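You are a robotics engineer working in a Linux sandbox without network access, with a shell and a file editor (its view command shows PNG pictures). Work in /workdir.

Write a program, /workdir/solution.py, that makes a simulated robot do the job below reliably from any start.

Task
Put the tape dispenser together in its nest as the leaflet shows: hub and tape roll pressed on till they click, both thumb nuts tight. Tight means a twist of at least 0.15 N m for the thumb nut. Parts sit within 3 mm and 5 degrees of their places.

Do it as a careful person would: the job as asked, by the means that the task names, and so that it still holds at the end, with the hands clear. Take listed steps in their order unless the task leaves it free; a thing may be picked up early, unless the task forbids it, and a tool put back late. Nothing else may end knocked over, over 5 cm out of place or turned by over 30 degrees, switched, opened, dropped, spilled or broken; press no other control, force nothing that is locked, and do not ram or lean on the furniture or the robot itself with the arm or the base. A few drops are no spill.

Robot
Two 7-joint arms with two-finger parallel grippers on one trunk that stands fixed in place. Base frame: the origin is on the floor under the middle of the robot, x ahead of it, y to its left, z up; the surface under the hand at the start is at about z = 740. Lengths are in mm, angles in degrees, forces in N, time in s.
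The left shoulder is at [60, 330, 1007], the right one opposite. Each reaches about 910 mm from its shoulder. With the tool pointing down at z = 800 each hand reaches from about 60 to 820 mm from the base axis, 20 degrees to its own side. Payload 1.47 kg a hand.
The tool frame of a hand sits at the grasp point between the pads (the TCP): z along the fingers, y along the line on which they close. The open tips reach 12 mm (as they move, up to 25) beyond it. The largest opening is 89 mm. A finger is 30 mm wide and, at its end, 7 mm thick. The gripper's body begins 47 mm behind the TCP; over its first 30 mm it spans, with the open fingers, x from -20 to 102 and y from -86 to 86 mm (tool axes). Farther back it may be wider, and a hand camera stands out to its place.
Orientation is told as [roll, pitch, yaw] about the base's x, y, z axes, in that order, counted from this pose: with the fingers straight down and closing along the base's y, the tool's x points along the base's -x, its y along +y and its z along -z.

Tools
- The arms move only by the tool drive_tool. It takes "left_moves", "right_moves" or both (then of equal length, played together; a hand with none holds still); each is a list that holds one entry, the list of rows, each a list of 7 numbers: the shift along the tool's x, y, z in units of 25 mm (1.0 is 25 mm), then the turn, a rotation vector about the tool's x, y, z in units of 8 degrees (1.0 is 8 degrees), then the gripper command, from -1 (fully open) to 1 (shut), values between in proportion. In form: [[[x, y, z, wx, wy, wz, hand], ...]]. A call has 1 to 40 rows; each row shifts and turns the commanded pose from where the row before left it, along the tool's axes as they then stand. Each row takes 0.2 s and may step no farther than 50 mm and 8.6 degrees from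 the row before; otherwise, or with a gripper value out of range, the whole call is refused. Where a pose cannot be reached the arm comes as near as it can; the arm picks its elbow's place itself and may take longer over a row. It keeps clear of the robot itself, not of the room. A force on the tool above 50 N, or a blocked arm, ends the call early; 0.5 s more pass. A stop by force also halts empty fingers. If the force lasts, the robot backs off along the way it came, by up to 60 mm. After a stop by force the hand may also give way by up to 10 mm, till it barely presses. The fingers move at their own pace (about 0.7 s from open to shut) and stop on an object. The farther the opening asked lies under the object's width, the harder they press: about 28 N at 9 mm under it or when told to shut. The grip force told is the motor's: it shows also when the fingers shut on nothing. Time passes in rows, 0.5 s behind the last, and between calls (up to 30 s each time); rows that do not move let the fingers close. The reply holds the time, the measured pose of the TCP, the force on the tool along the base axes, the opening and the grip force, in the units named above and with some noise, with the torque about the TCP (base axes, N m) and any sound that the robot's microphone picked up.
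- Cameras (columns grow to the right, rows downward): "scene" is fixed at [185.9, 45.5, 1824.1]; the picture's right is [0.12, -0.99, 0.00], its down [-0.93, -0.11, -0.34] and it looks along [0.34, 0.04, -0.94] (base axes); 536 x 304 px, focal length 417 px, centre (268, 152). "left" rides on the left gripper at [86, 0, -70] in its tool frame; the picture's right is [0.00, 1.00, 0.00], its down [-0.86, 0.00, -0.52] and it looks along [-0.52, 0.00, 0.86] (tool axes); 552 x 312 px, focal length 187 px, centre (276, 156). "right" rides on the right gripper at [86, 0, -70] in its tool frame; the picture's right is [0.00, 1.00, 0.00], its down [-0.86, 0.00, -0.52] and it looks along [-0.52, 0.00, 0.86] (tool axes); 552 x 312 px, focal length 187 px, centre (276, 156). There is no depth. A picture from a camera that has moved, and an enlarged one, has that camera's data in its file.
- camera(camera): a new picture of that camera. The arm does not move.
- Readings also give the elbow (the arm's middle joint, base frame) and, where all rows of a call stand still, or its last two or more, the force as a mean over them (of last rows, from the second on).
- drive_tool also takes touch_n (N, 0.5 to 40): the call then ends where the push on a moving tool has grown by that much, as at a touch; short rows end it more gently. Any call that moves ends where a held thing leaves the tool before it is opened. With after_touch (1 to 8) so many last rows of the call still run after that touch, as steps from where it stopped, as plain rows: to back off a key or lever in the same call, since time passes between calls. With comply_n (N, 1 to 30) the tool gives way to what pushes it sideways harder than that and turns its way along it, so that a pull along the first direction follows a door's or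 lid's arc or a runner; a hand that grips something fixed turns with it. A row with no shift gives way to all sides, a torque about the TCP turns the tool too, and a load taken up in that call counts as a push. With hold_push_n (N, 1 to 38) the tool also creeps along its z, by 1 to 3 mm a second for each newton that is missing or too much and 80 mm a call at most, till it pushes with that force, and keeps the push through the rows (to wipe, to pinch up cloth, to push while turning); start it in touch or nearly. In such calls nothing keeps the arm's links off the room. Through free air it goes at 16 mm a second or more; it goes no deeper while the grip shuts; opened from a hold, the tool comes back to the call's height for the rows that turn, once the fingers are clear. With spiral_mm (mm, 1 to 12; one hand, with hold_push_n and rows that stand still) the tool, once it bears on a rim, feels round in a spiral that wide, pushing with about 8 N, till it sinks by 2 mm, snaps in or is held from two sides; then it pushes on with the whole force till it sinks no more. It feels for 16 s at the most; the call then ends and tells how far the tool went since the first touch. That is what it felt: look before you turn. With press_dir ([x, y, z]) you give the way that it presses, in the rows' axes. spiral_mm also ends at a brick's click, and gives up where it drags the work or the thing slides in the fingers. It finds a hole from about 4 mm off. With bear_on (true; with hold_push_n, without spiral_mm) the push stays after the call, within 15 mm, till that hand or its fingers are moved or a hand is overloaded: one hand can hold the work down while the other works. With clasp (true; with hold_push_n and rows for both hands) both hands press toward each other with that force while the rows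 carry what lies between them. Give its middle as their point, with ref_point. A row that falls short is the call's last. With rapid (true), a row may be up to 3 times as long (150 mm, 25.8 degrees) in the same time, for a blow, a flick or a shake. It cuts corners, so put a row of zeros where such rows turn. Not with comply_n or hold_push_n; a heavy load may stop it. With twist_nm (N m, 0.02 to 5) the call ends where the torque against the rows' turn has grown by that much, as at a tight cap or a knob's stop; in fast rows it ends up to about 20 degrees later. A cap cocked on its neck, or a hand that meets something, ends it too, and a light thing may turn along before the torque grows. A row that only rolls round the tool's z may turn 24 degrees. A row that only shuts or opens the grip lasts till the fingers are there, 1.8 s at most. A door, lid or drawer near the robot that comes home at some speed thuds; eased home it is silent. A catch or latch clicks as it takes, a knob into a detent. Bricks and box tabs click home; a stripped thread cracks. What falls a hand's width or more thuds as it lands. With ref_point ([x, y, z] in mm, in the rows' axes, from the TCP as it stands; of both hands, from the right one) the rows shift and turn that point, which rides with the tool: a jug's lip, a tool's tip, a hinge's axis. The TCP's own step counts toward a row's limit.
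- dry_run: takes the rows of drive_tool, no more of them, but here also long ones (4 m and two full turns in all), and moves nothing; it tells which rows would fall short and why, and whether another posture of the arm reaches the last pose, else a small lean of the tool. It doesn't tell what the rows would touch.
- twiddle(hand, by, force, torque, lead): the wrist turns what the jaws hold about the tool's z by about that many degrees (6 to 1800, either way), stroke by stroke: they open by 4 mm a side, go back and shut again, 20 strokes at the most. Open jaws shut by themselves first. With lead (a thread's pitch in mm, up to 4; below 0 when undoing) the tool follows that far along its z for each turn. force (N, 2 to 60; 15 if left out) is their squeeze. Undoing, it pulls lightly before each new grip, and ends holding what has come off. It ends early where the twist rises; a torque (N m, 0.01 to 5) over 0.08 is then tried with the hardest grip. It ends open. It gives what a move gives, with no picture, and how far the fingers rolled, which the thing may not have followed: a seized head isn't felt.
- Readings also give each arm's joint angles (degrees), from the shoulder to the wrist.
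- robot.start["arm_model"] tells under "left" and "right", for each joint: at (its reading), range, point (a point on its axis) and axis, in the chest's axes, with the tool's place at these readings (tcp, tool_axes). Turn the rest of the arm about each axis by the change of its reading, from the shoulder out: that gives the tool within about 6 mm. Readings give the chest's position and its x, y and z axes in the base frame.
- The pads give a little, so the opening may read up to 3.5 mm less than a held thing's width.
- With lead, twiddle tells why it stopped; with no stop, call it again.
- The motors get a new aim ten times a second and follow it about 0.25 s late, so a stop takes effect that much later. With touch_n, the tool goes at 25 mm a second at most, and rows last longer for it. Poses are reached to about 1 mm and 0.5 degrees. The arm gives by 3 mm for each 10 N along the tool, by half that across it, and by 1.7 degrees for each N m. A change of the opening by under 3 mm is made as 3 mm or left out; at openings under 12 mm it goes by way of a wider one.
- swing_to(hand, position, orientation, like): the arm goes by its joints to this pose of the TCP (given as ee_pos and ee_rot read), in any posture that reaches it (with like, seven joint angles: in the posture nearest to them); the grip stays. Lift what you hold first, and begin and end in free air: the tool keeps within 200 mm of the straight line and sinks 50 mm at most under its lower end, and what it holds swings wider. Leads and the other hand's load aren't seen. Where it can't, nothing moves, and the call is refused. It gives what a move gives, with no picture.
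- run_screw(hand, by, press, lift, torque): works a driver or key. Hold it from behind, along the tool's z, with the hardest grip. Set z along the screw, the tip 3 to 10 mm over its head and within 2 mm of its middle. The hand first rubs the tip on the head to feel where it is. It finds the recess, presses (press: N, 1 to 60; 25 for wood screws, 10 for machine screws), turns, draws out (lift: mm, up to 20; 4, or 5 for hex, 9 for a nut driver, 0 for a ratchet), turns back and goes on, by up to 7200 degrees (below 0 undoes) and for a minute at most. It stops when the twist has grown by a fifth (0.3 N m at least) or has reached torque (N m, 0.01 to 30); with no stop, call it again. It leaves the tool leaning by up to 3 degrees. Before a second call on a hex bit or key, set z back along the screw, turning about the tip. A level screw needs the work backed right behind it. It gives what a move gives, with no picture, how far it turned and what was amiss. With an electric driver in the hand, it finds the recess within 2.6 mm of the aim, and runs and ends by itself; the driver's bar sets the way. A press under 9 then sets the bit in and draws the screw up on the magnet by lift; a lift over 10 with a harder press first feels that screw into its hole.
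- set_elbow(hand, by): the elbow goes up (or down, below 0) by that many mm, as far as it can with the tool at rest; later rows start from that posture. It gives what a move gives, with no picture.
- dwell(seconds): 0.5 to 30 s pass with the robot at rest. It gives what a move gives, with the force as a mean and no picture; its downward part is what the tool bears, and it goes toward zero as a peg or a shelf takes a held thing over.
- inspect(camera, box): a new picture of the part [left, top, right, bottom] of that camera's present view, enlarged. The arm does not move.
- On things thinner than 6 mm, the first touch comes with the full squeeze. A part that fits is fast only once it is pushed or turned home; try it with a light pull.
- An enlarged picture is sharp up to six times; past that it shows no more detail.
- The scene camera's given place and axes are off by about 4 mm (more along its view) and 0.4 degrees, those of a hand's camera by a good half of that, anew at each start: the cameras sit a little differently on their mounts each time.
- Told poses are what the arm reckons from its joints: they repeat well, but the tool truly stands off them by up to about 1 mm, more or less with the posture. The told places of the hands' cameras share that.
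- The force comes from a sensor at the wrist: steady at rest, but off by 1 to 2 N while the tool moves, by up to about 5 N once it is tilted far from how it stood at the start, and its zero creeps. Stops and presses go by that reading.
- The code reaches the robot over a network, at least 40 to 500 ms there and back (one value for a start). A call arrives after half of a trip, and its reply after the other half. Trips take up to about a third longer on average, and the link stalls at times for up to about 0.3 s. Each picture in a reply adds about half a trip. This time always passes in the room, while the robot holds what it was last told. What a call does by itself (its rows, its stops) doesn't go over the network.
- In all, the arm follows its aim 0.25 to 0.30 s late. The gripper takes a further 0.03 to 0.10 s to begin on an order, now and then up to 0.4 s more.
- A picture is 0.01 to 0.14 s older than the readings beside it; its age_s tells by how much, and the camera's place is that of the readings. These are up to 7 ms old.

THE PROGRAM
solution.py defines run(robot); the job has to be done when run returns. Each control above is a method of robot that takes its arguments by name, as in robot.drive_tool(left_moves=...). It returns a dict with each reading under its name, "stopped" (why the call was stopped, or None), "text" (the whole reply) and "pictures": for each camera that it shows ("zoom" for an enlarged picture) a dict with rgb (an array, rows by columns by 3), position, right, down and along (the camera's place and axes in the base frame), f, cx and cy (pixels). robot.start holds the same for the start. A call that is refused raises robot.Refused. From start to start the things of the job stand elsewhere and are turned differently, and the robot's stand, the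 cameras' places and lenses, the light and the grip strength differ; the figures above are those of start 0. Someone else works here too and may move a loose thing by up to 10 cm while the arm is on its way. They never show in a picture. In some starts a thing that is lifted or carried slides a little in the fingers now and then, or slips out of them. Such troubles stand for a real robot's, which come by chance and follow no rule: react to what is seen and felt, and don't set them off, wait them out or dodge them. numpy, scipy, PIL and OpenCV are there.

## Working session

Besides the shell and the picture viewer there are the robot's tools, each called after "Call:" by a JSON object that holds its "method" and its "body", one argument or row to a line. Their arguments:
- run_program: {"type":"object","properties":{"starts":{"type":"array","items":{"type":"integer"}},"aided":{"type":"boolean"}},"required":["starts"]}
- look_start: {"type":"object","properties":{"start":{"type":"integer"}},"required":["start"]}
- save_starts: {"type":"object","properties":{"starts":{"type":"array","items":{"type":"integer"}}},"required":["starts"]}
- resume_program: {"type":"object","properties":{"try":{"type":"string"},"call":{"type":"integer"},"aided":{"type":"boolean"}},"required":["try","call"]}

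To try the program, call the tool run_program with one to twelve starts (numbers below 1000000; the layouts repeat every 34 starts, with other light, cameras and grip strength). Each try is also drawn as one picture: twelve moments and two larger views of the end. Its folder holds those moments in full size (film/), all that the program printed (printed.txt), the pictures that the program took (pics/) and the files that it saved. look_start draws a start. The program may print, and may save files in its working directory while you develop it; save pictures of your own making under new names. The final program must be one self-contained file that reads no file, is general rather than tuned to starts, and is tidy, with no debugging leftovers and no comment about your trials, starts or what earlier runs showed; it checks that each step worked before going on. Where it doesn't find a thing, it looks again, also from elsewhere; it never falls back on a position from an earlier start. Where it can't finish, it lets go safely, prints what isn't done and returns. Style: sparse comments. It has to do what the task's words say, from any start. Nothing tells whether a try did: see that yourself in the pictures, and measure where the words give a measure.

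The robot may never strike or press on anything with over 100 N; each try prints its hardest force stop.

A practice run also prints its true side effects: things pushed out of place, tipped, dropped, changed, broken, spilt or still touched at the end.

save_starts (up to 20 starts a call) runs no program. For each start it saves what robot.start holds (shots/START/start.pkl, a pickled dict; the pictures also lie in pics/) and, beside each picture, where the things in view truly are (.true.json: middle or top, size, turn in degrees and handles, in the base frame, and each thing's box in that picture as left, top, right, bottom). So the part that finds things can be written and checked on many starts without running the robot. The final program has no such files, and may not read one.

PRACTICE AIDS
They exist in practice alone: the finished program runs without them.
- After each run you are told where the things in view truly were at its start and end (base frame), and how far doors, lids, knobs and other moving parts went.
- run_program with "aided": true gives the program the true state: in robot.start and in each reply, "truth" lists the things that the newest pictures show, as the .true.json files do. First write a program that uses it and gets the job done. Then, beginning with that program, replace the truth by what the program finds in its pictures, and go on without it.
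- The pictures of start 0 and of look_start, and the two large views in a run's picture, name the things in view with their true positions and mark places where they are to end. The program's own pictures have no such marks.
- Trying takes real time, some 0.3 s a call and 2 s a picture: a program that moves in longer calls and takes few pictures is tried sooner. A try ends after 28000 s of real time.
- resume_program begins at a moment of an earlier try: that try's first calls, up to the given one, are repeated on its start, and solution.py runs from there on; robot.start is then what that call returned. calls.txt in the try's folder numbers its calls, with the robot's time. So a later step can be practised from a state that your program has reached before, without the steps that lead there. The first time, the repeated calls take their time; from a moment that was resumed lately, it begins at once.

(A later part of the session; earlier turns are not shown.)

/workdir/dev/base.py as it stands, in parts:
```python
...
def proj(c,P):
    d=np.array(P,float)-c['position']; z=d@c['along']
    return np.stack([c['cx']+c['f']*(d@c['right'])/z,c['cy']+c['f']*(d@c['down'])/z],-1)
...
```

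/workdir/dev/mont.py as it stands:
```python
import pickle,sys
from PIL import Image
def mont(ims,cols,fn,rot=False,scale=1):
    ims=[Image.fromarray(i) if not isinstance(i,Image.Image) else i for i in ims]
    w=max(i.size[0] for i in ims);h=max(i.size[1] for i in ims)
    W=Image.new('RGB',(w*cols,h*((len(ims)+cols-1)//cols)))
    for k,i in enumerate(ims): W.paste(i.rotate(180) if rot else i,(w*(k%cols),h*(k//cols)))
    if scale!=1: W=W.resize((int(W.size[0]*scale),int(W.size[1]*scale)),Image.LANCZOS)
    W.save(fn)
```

View /workdir/dev/a.png

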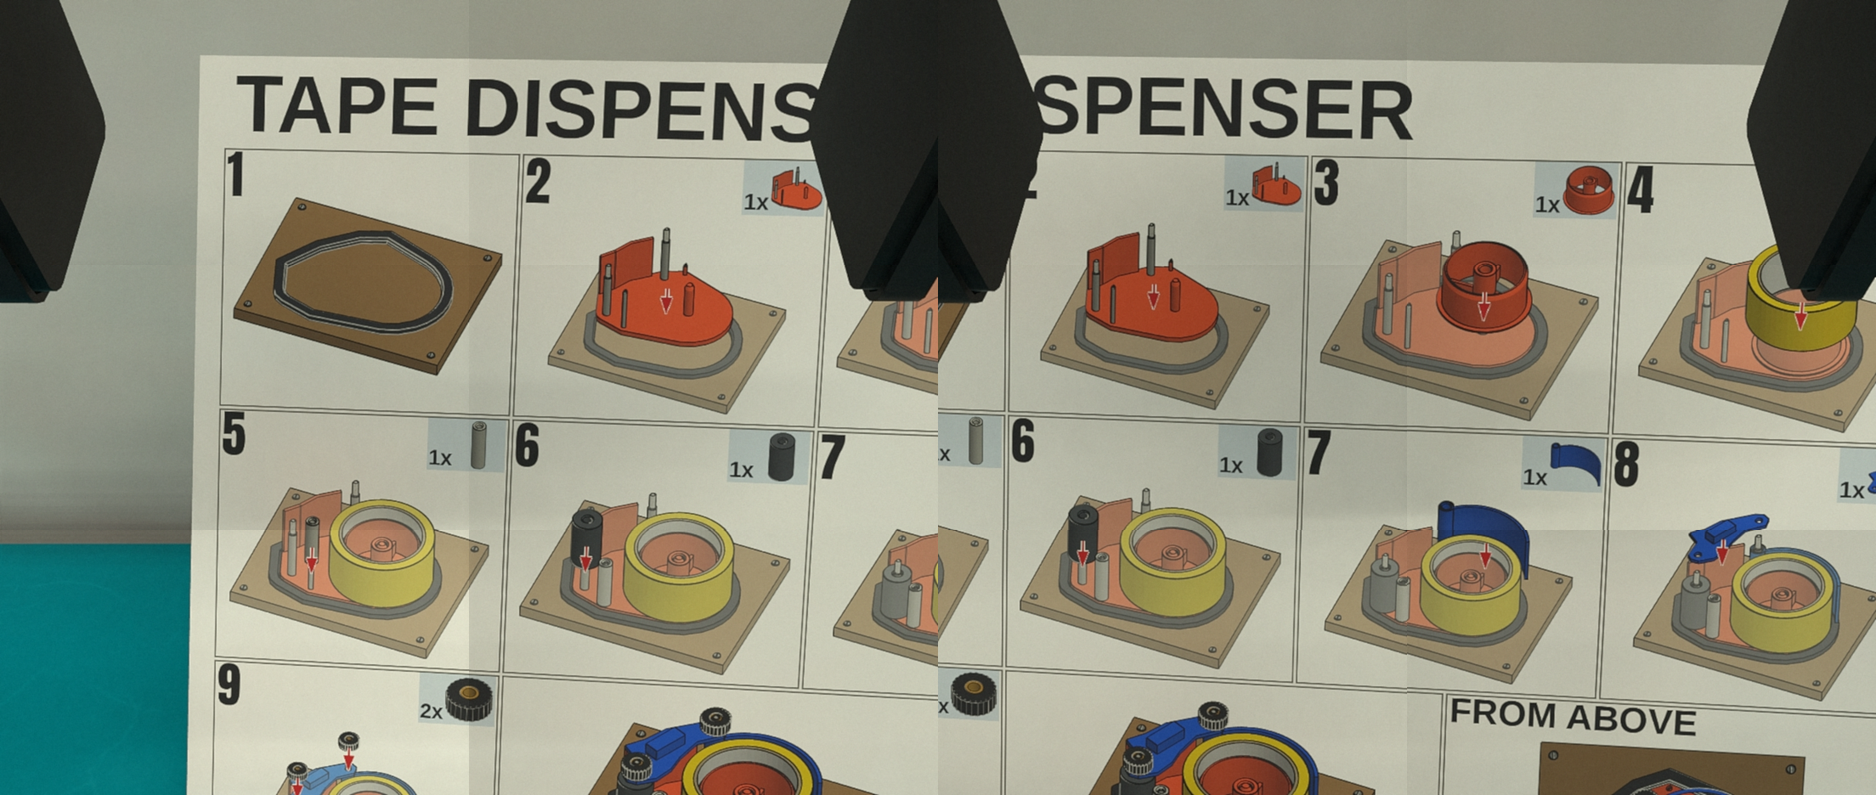

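View /workdir/dev/b.png

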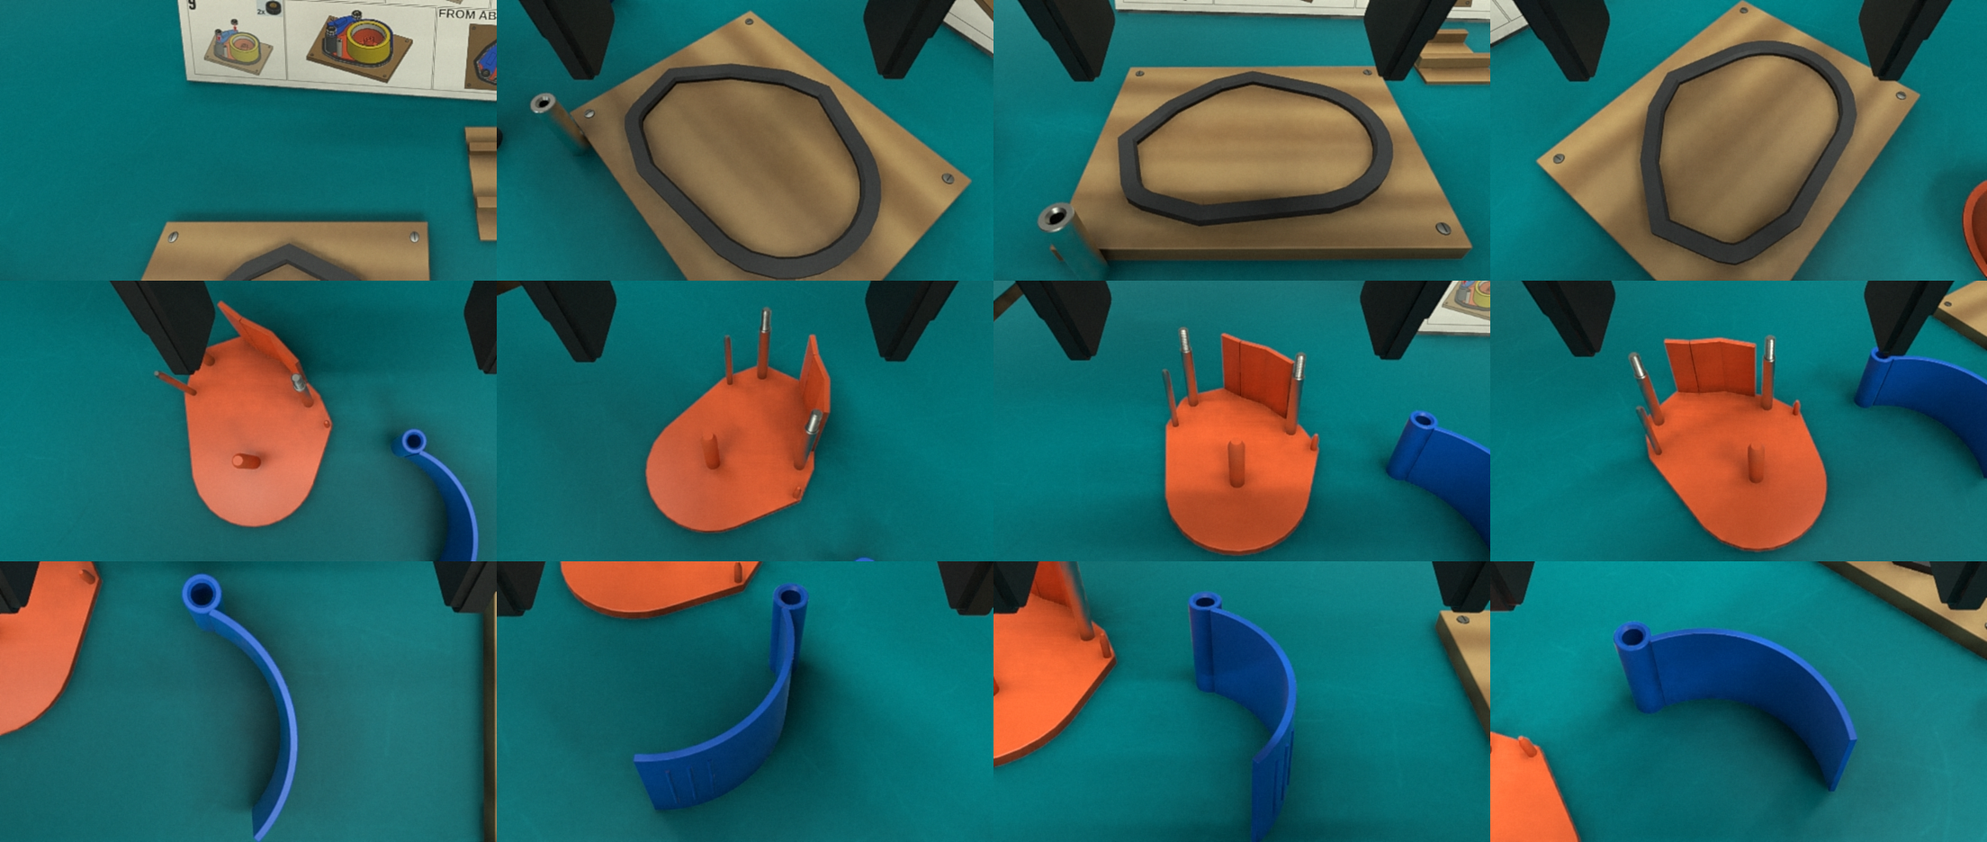

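View /workdir/dev/c.png

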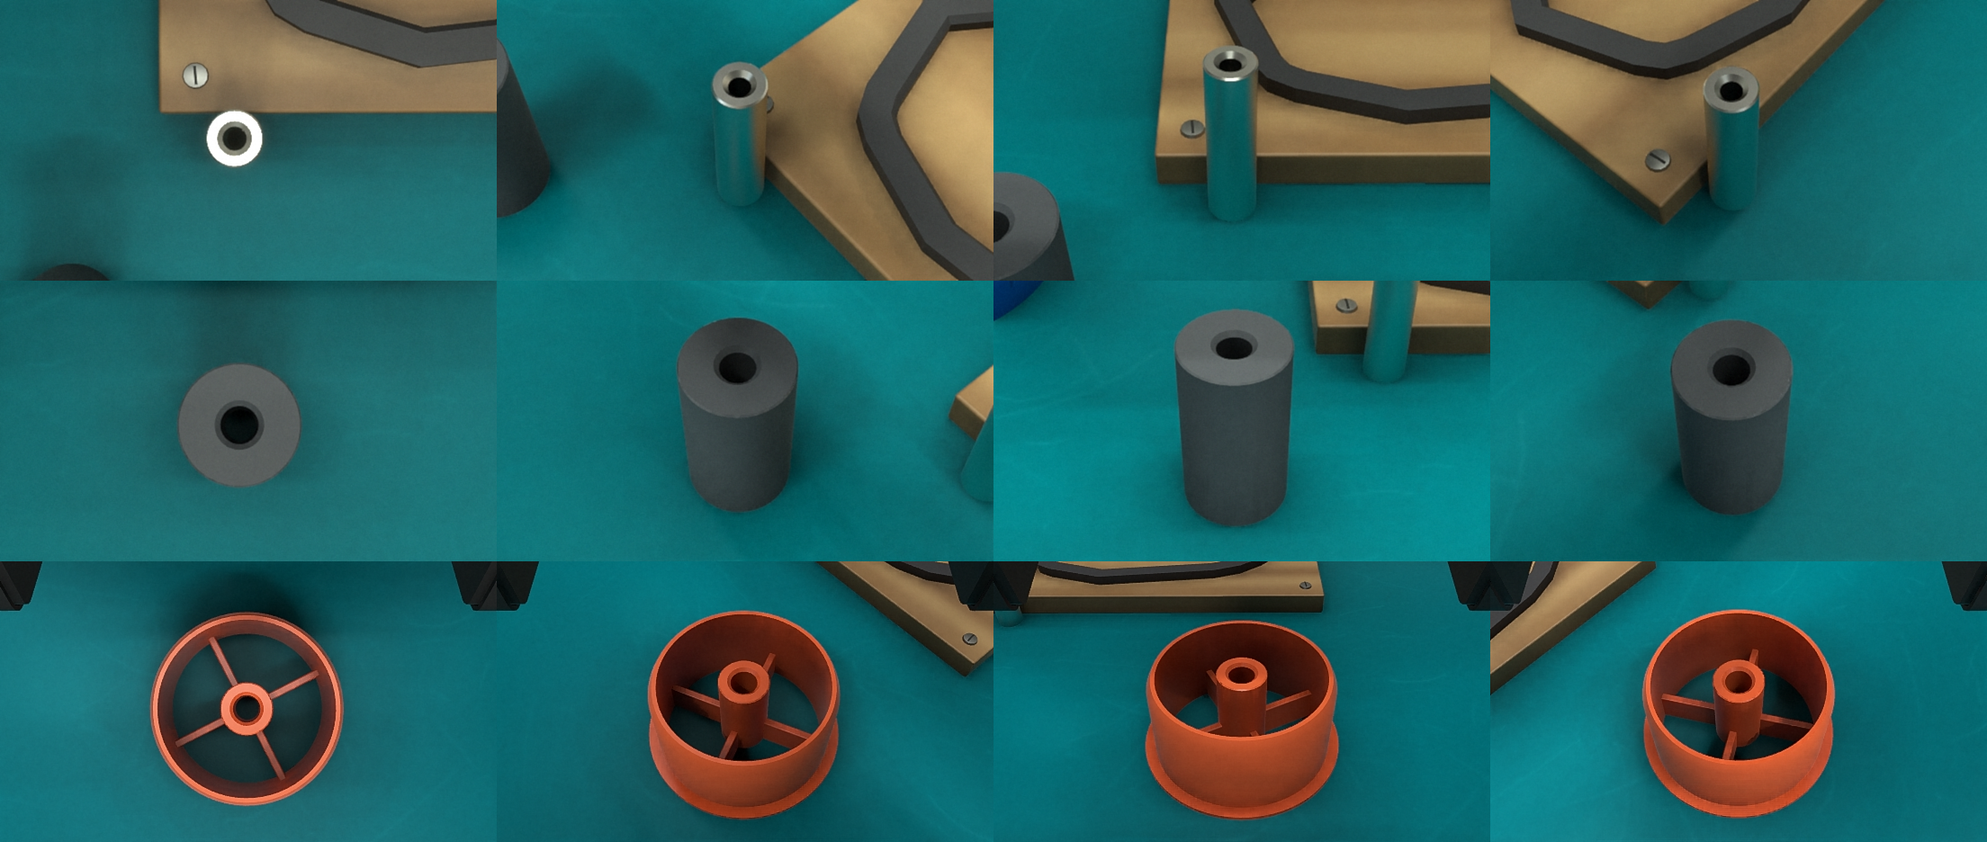

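View /workdir/dev/d.png

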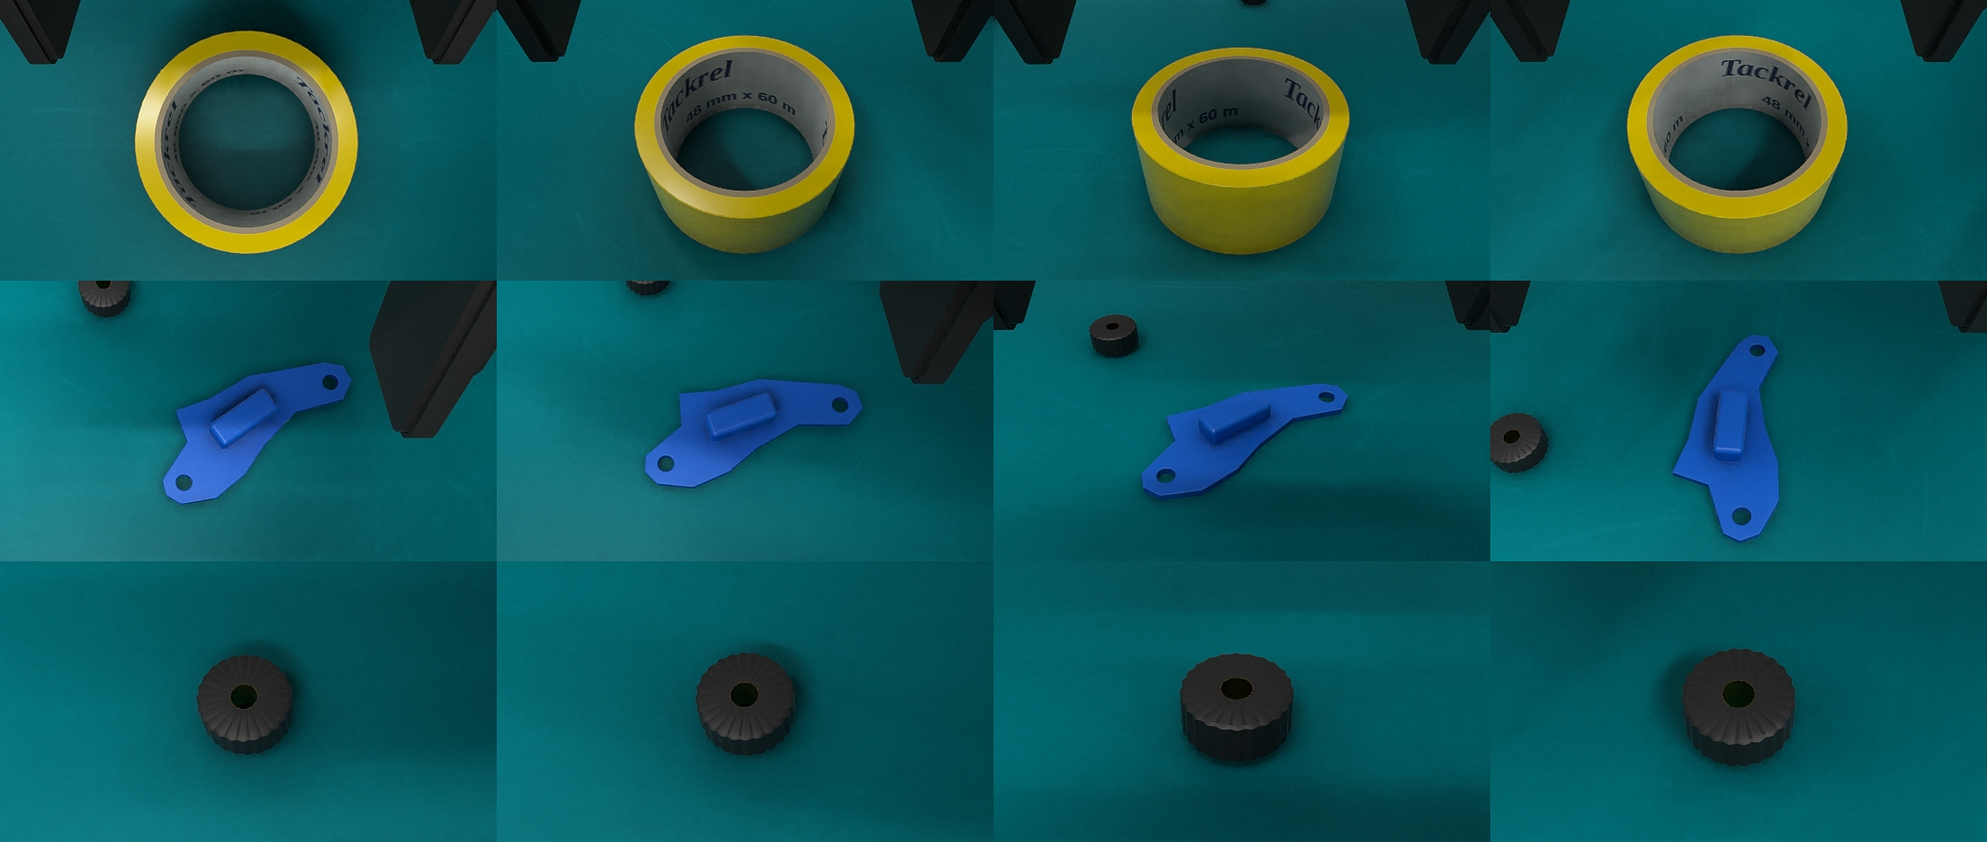

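```bash
cd /workdir/dev; cat > ortho.py <<'E'
import numpy as np, cv2, pickle
from base import proj
from mont import mont
def ortho(c,ctr,z,half,res,yaw=0,grid=10):
    hx,hy=(half,half) if np.isscalar(half) else half
    xs=np.arange(-hx,hx,res); ys=np.arange(hy,-hy,-res)
    X,Y=np.meshgrid(xs,ys); a=np.radians(yaw)
    P=np.stack([ctr[0]+X*np.cos(a)-Y*np.sin(a),ctr[1]+X*np.sin(a)+Y*np.cos(a),X*0+z],-1)
    uv=proj(c,P).astype(np.float32)-0.5
    im=cv2.remap(c['rgb'],uv[...,0],uv[...,1],cv2.INTER_CUBIC)
    if grid:
        ov=im.copy()
        for g in range(-200,201,grid):
            i=int(round((g+hx)/res)); j=int(round((hy-g)/res))
            cv2.line(ov,(i,0),(i,9999),(255,255,255),1); cv2.line(ov,(0,j),(9999,j),(255,255,255),1)
        im=cv2.addWeighted(im,0.8,ov,0.2,0)
        for g in range(-200,201,grid):
            i=int(round((g+hx)/res)); j=int(round((hy-g)/res))
            cv2.putText(im,str(g),(i+1,10),0,0.35,(255,255,0)); cv2.putText(im,str(g),(0,j-1),0,0.35,(255,255,0))
    return im
E
python -c "
from ortho import *
S=pickle.load(open('../runs/005_start4/shots.pkl','rb'))
mont([ortho(S[i],(642,376),744,(80,62),0.18,-178) for i in range(16,20)],2,'a.png')
mont([ortho(S[i],(590,40),752,(110,85),0.25,-90) for i in range(13,16)],2,'b.png')
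"
```

```text
(no output)
```

View /workdir/dev/a.png

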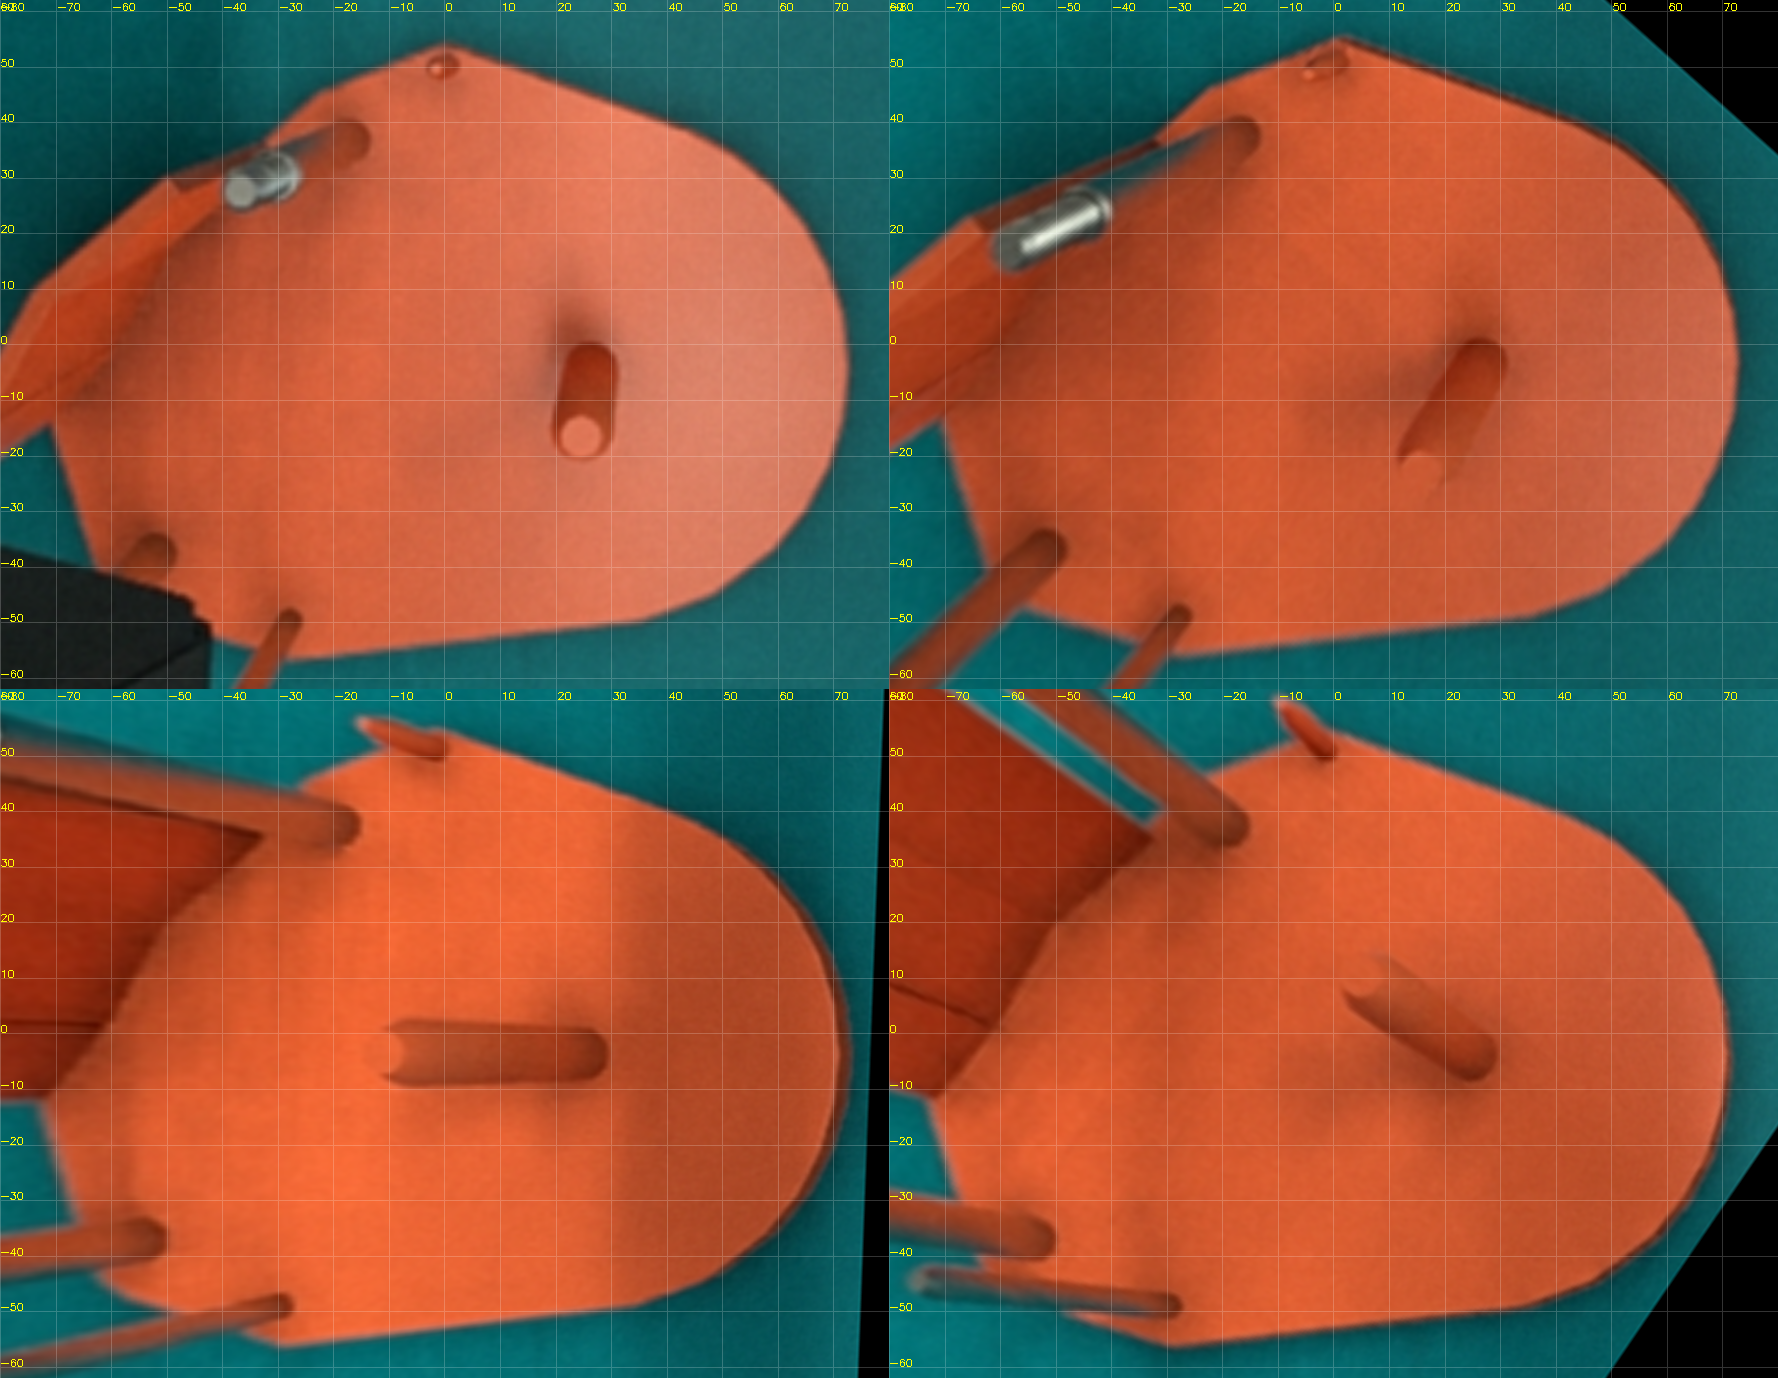

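View /workdir/dev/b.png

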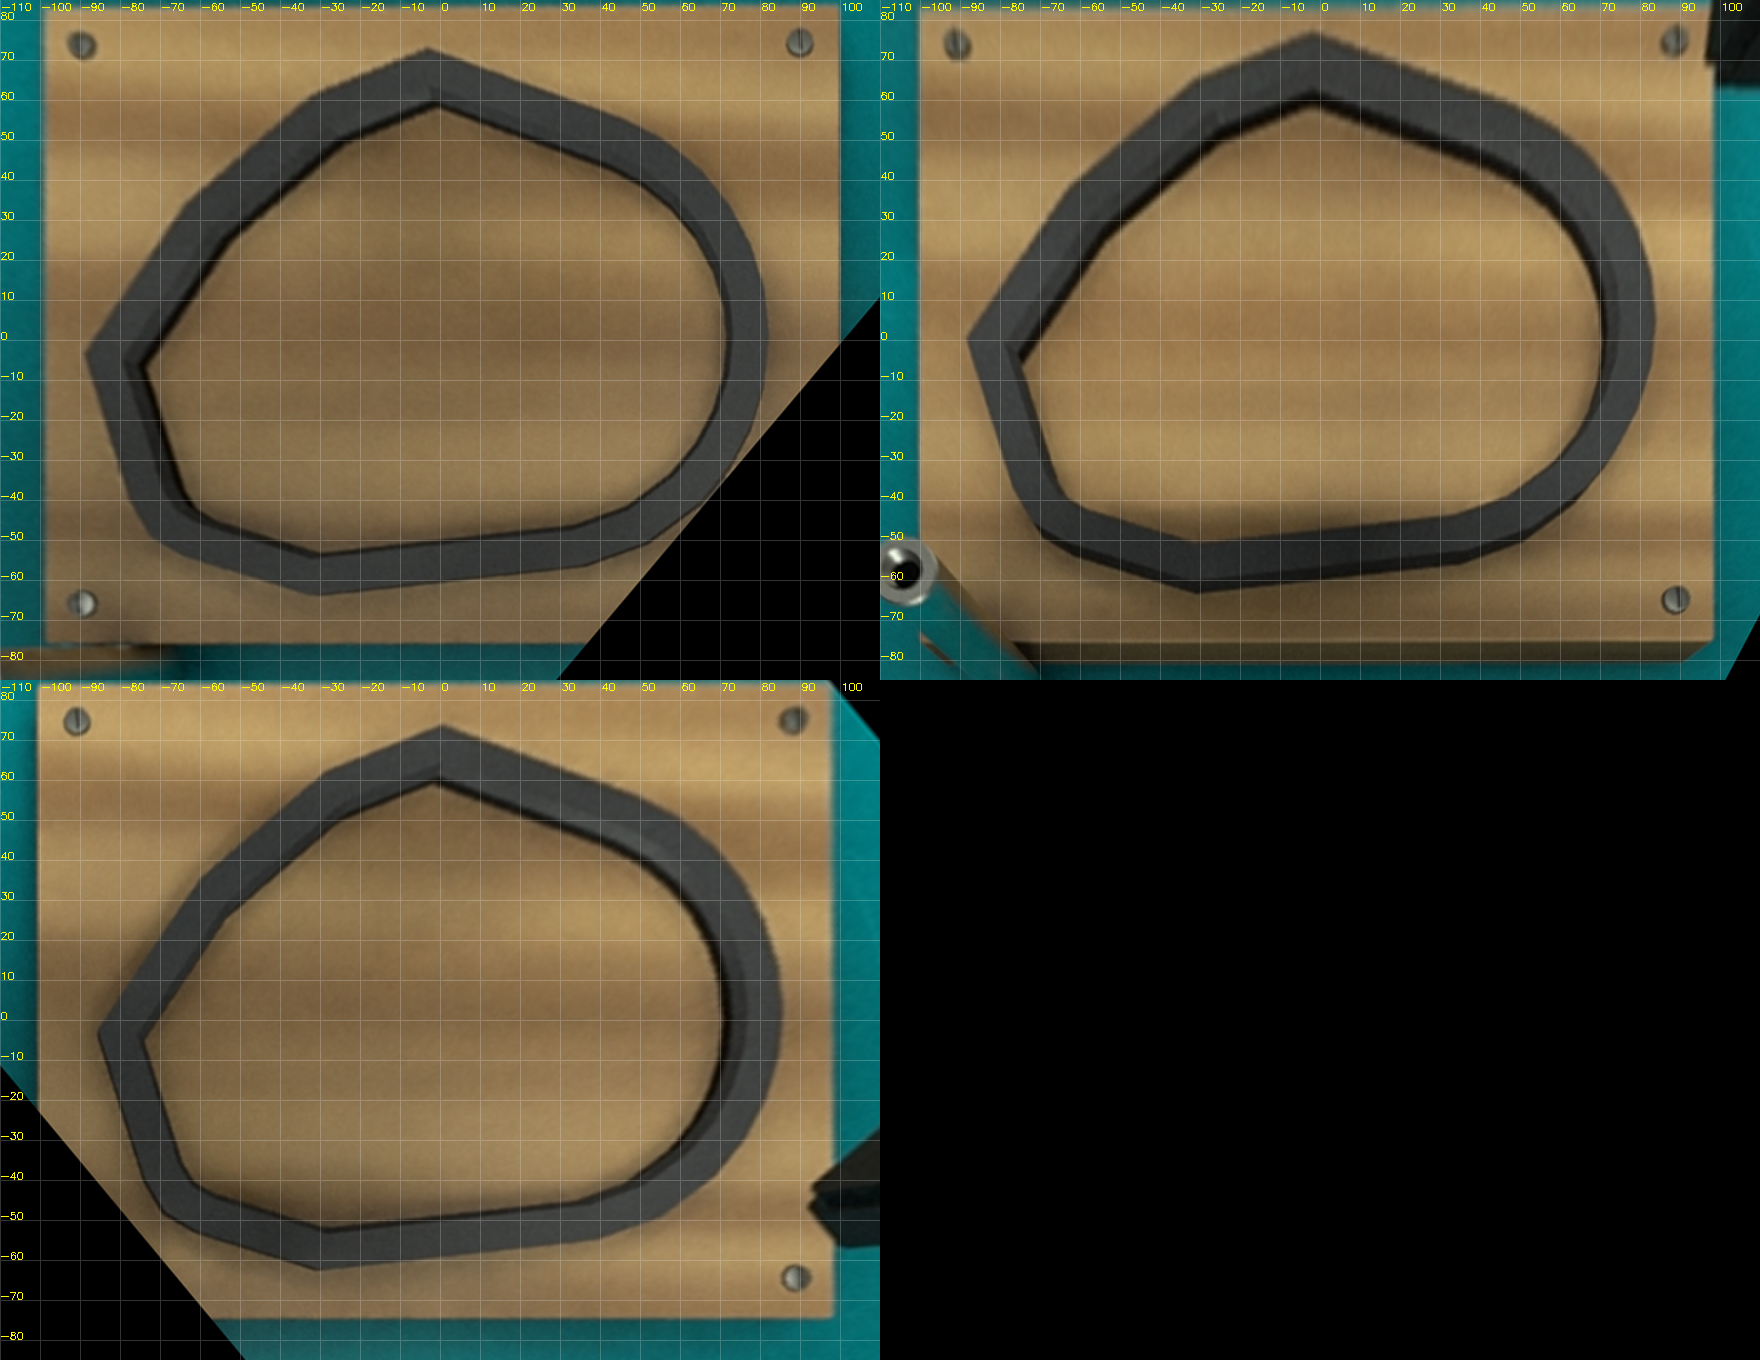

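```bash
cd /workdir/dev; cat > t1.py <<'E'
from ortho import *
ims=[]
for s in range(34):
    d=pickle.load(open(f'../shots/{s}/start.pkl','rb')); c=d['pictures']['scene']
    print(s,c['position'],c['along'],c['f'],d['pictures']['left']['f'],d['pictures']['right']['f'],d['left_ee_pos'],d['right_ee_pos'],d['chest position'],d['arm_model']['left']['point'][0],
      np.round(d['pictures']['left']['position']-d['left_ee_pos'],1),np.round(d['pictures']['left']['along'],3))
    ims.append(ortho(c,(620,0),745,(620,400),3.2,-90,0))
mont(ims[:20],5,'a.png'); mont(ims[20:],5,'b.png')
E
python t1.py
```

```text
0 [ 185.9   45.5 1824.1] [ 0.3425  0.04   -0.9387] 416.8 187.4 187.4 [428.2, 175.1, 1069.3] [376.7, -107.2, 1062.7] [-0.0, -0.0, 1007.2] [60.0, 330.0, 0.0] [-86.   -0.2  70.1] [ 0.516 -0.001 -0.857]
1 [ 211.2 -130.  1841.2] [ 0.27    0.0549 -0.9613] 326.5 187.4 187.4 [531.0, 85.5, 1001.5] [411.6, -320.1, 1038.9] [-0.2, -0.1, 1006.9] [60.0, 330.0, 0.0] [-86.3  -0.3  70. ] [ 0.518 -0.001 -0.856]
2 [ 187.2   -2.5 1886.5] [ 0.309   0.0596 -0.9492] 384.8 187.4 187.4 [515.5, 268.6, 1084.4] [447.8, -117.6, 1007.0] [-0.0, 0.1, 1007.1] [60.0, 330.0, 0.0] [-86.   -0.4  70. ] [ 0.518  0.    -0.855]
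3 [ 177.7 -338.1 2135.6] [ 0.1857  0.2767 -0.9428] 417.6 187.4 187.4 [424.9, 182.9, 1010.8] [410.9, -214.0, 1055.2] [-0.0, 0.1, 1006.9] [60.0, 330.0, 0.0] [-86.   -0.2  70. ] [ 0.517  0.    -0.856]
4 [ 268.1 -201.9 1884.2] [ 0.235   0.1124 -0.9655] 293.9 187.4 187.4 [382.8, 82.9, 1096.8] [410.9, -276.5, 1058.2] [0.0, -0.0, 1006.9] [60.0, 330.0, 0.0] [-86.   -0.4  69.9] [ 0.517 -0.001 -0.856]
5 [ 257.7  383.6 1858.5] [ 0.2268 -0.3493 -0.9091] 368.3 187.4 187.4 [458.4, 657.7, 1083.6] [403.1, -227.1, 1077.5] [-0.0, 0.0, 1007.0] [60.0, 330.0, 0.0] [-86.1   0.1  70.3] [ 0.517 -0.001 -0.856]
6 [ 160.6  285.3 2144.4] [ 0.2557 -0.2106 -0.9435] 395.1 187.4 187.4 [435.6, 158.1, 996.7] [415.0, -204.1, 1027.6] [0.0, -0.2, 1007.1] [60.0, 330.0, 0.0] [-86.1  -0.4  69.9] [ 0.518  0.002 -0.855]
7 [ 452.6 -104.6 1774.2] [ 0.0091  0.1084 -0.9941] 300.6 187.4 187.4 [426.9, 179.1, 1023.4] [417.4, -199.4, 1025.9] [0.0, 0.1, 1007.1] [60.0, 330.0, 0.0] [-86.2  -0.5  69.9] [ 0.517 -0.002 -0.856]
8 [ 373.5  -54.9 1833. ] [ 0.1474  0.0345 -0.9885] 272.4 187.4 187.4 [449.9, 108.0, 993.1] [424.1, -281.2, 1004.2] [-0.1, 0.1, 1007.0] [60.0, 330.0, 0.0] [-86.   -0.3  70. ] [ 0.517  0.001 -0.856]
9 [ 380.7  394.3 1816.8] [ 0.1227 -0.2798 -0.9522] 297.9 187.4 187.4 [349.4, 175.2, 1098.8] [377.3, -105.7, 1063.9] [-0.1, 0.1, 1007.0] [60.0, 330.0, 0.0] [-86.    0.3  70.2] [ 0.515 -0.005 -0.857]
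10 [ 362.9 -126.2 1830.1] [ 0.062  0.148 -0.987] 318.0 187.4 187.4 [428.4, 174.7, 1001.4] [398.0, -236.3, 1085.3] [-0.2, -0.0, 1006.9] [60.0, 330.0, 0.0] [-86.1  -0.2  69.7] [ 0.518 -0.    -0.856]
11 [ 281.9   72.3 1918.1] [ 0.18    0.0102 -0.9836] 361.5 187.4 187.4 [385.9, 255.2, 1087.9] [375.1, -113.7, 1093.5] [0.1, -0.1, 1007.0] [60.0, 330.0, 0.0] [-85.9  -0.1  70. ] [ 0.518 -0.    -0.855]
12 [ 327.4 -294.1 1838.9] [ 0.1644  0.2332 -0.9584] 271.9 187.4 187.4 [506.4, 79.4, 1062.5] [398.9, -234.1, 1063.1] [0.1, 0.0, 1007.0] [60.0, 330.0, 0.0] [-86.1   0.   70.1] [ 0.518 -0.001 -0.855]
13 [ 188.9  293.8 2131.9] [ 0.2089 -0.1737 -0.9624] 417.6 187.4 187.4 [428.0, 175.8, 1069.1] [428.4, -175.4, 1015.0] [-0.2, 0.0, 1007.0] [60.0, 330.0, 0.0] [-85.9  -0.1  69.9] [ 0.518 -0.001 -0.856]
14 [ 425.7  -55.3 1858.5] [ 0.1607  0.0655 -0.9848] 258.9 187.4 187.4 [419.1, 194.8, 1085.0] [444.4, -131.2, 1055.7] [0.1, -0.0, 1006.9] [60.0, 330.0, 0.0] [-86.1  -0.1  70.2] [ 0.518 -0.001 -0.856]
15 [ 308.  -721.4 1520. ] [ 0.3231  0.6539 -0.6841] 317.9 187.4 187.4 [452.4, 96.7, 1047.4] [406.6, -222.4, 1069.1] [0.0, -0.0, 1007.0] [60.0, 330.0, 0.0] [-86.1  -0.6  70. ] [ 0.516  0.001 -0.856]
16 [ 373.3  265.1 1789.9] [ 0.1821 -0.2276 -0.9566] 343.7 187.4 187.4 [426.9, 179.4, 1014.5] [428.1, -176.2, 1000.0] [0.0, -0.2, 1007.0] [60.0, 330.0, 0.0] [-87.   -0.5  69.5] [ 0.518 -0.    -0.856]
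17 [ 328.8  313.3 1786.4] [ 0.1503 -0.25   -0.9565] 276.6 187.4 187.4 [436.9, 152.8, 1053.9] [501.0, -241.0, 991.6] [-0.0, -0.0, 1006.8] [60.0, 330.0, 0.0] [-86.   -0.2  69.9] [ 0.517  0.001 -0.856]
18 [ 343.5 -155.3 1830.1] [ 0.1172  0.2421 -0.9631] 319.4 187.4 187.4 [399.0, 234.7, 1057.0] [438.9, -145.4, 1012.2] [0.1, 0.1, 1007.1] [60.0, 330.0, 0.0] [-86.   -0.3  69.9] [ 0.517  0.001 -0.856]
19 [ 135.2 -143.  1862.2] [ 0.3309  0.0993 -0.9384] 348.4 187.4 187.4 [458.2, 62.7, 997.7] [401.4, -315.1, 1071.6] [0.0, 0.1, 1007.0] [60.0, 330.0, 0.0] [-86.3  -0.2  70. ] [ 0.518 -0.    -0.856]
20 [ 307.6 -326.1 1786.5] [ 0.1517  0.2903 -0.9448] 351.2 187.4 187.4 [462.8, -9.5, 1095.6] [404.9, -348.1, 1083.2] [-0.1, 0.1, 1007.1] [60.0, 330.0, 0.0] [-86.1  -0.5  70. ] [ 0.517  0.002 -0.856]
21 [ 341.4 -725.1 1539.7] [ 0.1634  0.6338 -0.7561] 342.4 187.4 187.4 [441.5, 139.1, 1034.0] [413.2, -209.1, 1083.6] [0.0, 0.2, 1006.9] [60.0, 330.0, 0.0] [-86.   -0.3  70. ] [ 0.517  0.001 -0.856]
22 [ 266.7  -17.4 2195.1] [ 0.2039  0.0588 -0.9772] 417.6 187.4 187.4 [435.7, 155.6, 1009.4] [409.3, -214.7, 1062.2] [0.1, -0.1, 1007.0] [60.0, 330.0, 0.0] [-85.9  -0.1  70. ] [ 0.518 -0.    -0.856]
23 [ 384.1   10.5 1862.4] [ 0.1304  0.0481 -0.9903] 295.4 187.4 187.4 [388.6, 250.4, 1050.5] [367.3, -135.4, 1079.1] [-0.0, -0.0, 1007.1] [60.0, 330.0, 0.0] [-85.9  -0.2  70.1] [ 0.515  0.    -0.857]
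24 [ 338.6  -18.7 1796.6] [ 0.2438  0.0148 -0.9697] 374.6 187.4 187.4 [410.6, 213.4, 1088.9] [423.7, -186.0, 1007.6] [0.1, 0.0, 1007.1] [60.0, 330.0, 0.0] [-86.2  -0.2  69.8] [ 0.519 -0.001 -0.855]
25 [  46.5  239.9 2127.3] [ 0.3285 -0.1125 -0.9378] 417.6 187.4 187.4 [418.1, 197.9, 1064.2] [416.7, -202.2, 1078.6] [0.1, -0.0, 1007.2] [60.0, 330.0, 0.0] [-86.    0.   70.1] [ 0.518  0.    -0.856]
26 [ 332.5 -139.8 1839.6] [ 0.2259  0.2099 -0.9513] 377.1 187.4 187.4 [426.6, 179.5, 1015.9] [438.1, -150.2, 1056.2] [0.0, 0.2, 1007.1] [60.0, 330.0, 0.0] [-86.2  -0.2  69.9] [ 0.518  0.001 -0.855]
27 [ 426.7   44.5 1825.7] [ 0.1891 -0.0251 -0.9816] 417.6 187.4 187.4 [370.3, 127.1, 1084.7] [361.8, -150.4, 1086.1] [0.1, -0.1, 1007.0] [60.0, 330.0, 0.0] [-85.9  -0.2  70. ] [ 0.515  0.001 -0.857]
28 [ 340.   -81.8 1873.2] [ 0.2299  0.0926 -0.9688] 412.9 187.4 187.4 [382.4, 85.1, 1076.8] [391.9, -246.6, 1069.6] [-0.1, -0.1, 1006.9] [60.0, 330.0, 0.0] [-86.3  -0.4  70. ] [ 0.517  0.    -0.856]
29 [ 348.3   52.8 1875.4] [ 0.0805 -0.0332 -0.9962] 281.8 187.4 187.4 [433.1, 164.0, 993.8] [421.8, -190.2, 1016.9] [0.1, -0.0, 1007.1] [60.0, 330.0, 0.0] [-86.2  -0.1  69.7] [ 0.518 -0.    -0.855]
30 [ -56.4 1304.5 1810.6] [ 0.409  -0.7228 -0.557 ] 417.6 187.4 187.4 [396.2, 239.6, 1065.4] [455.4, -661.9, 990.9] [0.3, -0.0, 1006.9] [60.0, 330.0, 0.0] [-86.2  -0.2  70.2] [ 0.517  0.001 -0.856]
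31 [ 104.7  469.8 2159.4] [ 0.2591 -0.2749 -0.9259] 417.6 187.4 187.4 [323.0, 632.1, 1050.5] [452.6, -96.0, 1040.2] [0.0, 0.0, 1007.0] [60.0, 330.0, 0.0] [-85.8   0.   70.2] [ 0.517 -0.001 -0.856]
32 [  92.3 -347.1 2122.4] [ 0.3146  0.2017 -0.9275] 417.6 187.4 187.4 [450.0, 109.1, 1037.5] [407.6, -218.8, 1098.9] [0.2, -0.1, 1007.0] [60.0, 330.0, 0.0] [-86.1  -0.3  69.7] [ 0.517  0.002 -0.856]
33 [ 168.9  110.7 2235.3] [ 0.2335 -0.0339 -0.9718] 417.6 187.4 187.4 [423.8, 185.3, 1078.0] [405.9, -222.8, 1030.7] [-0.1, 0.0, 1006.8] [60.0, 330.0, 0.0] [-86.1   0.   69.9] [ 0.517 -0.001 -0.856]
```

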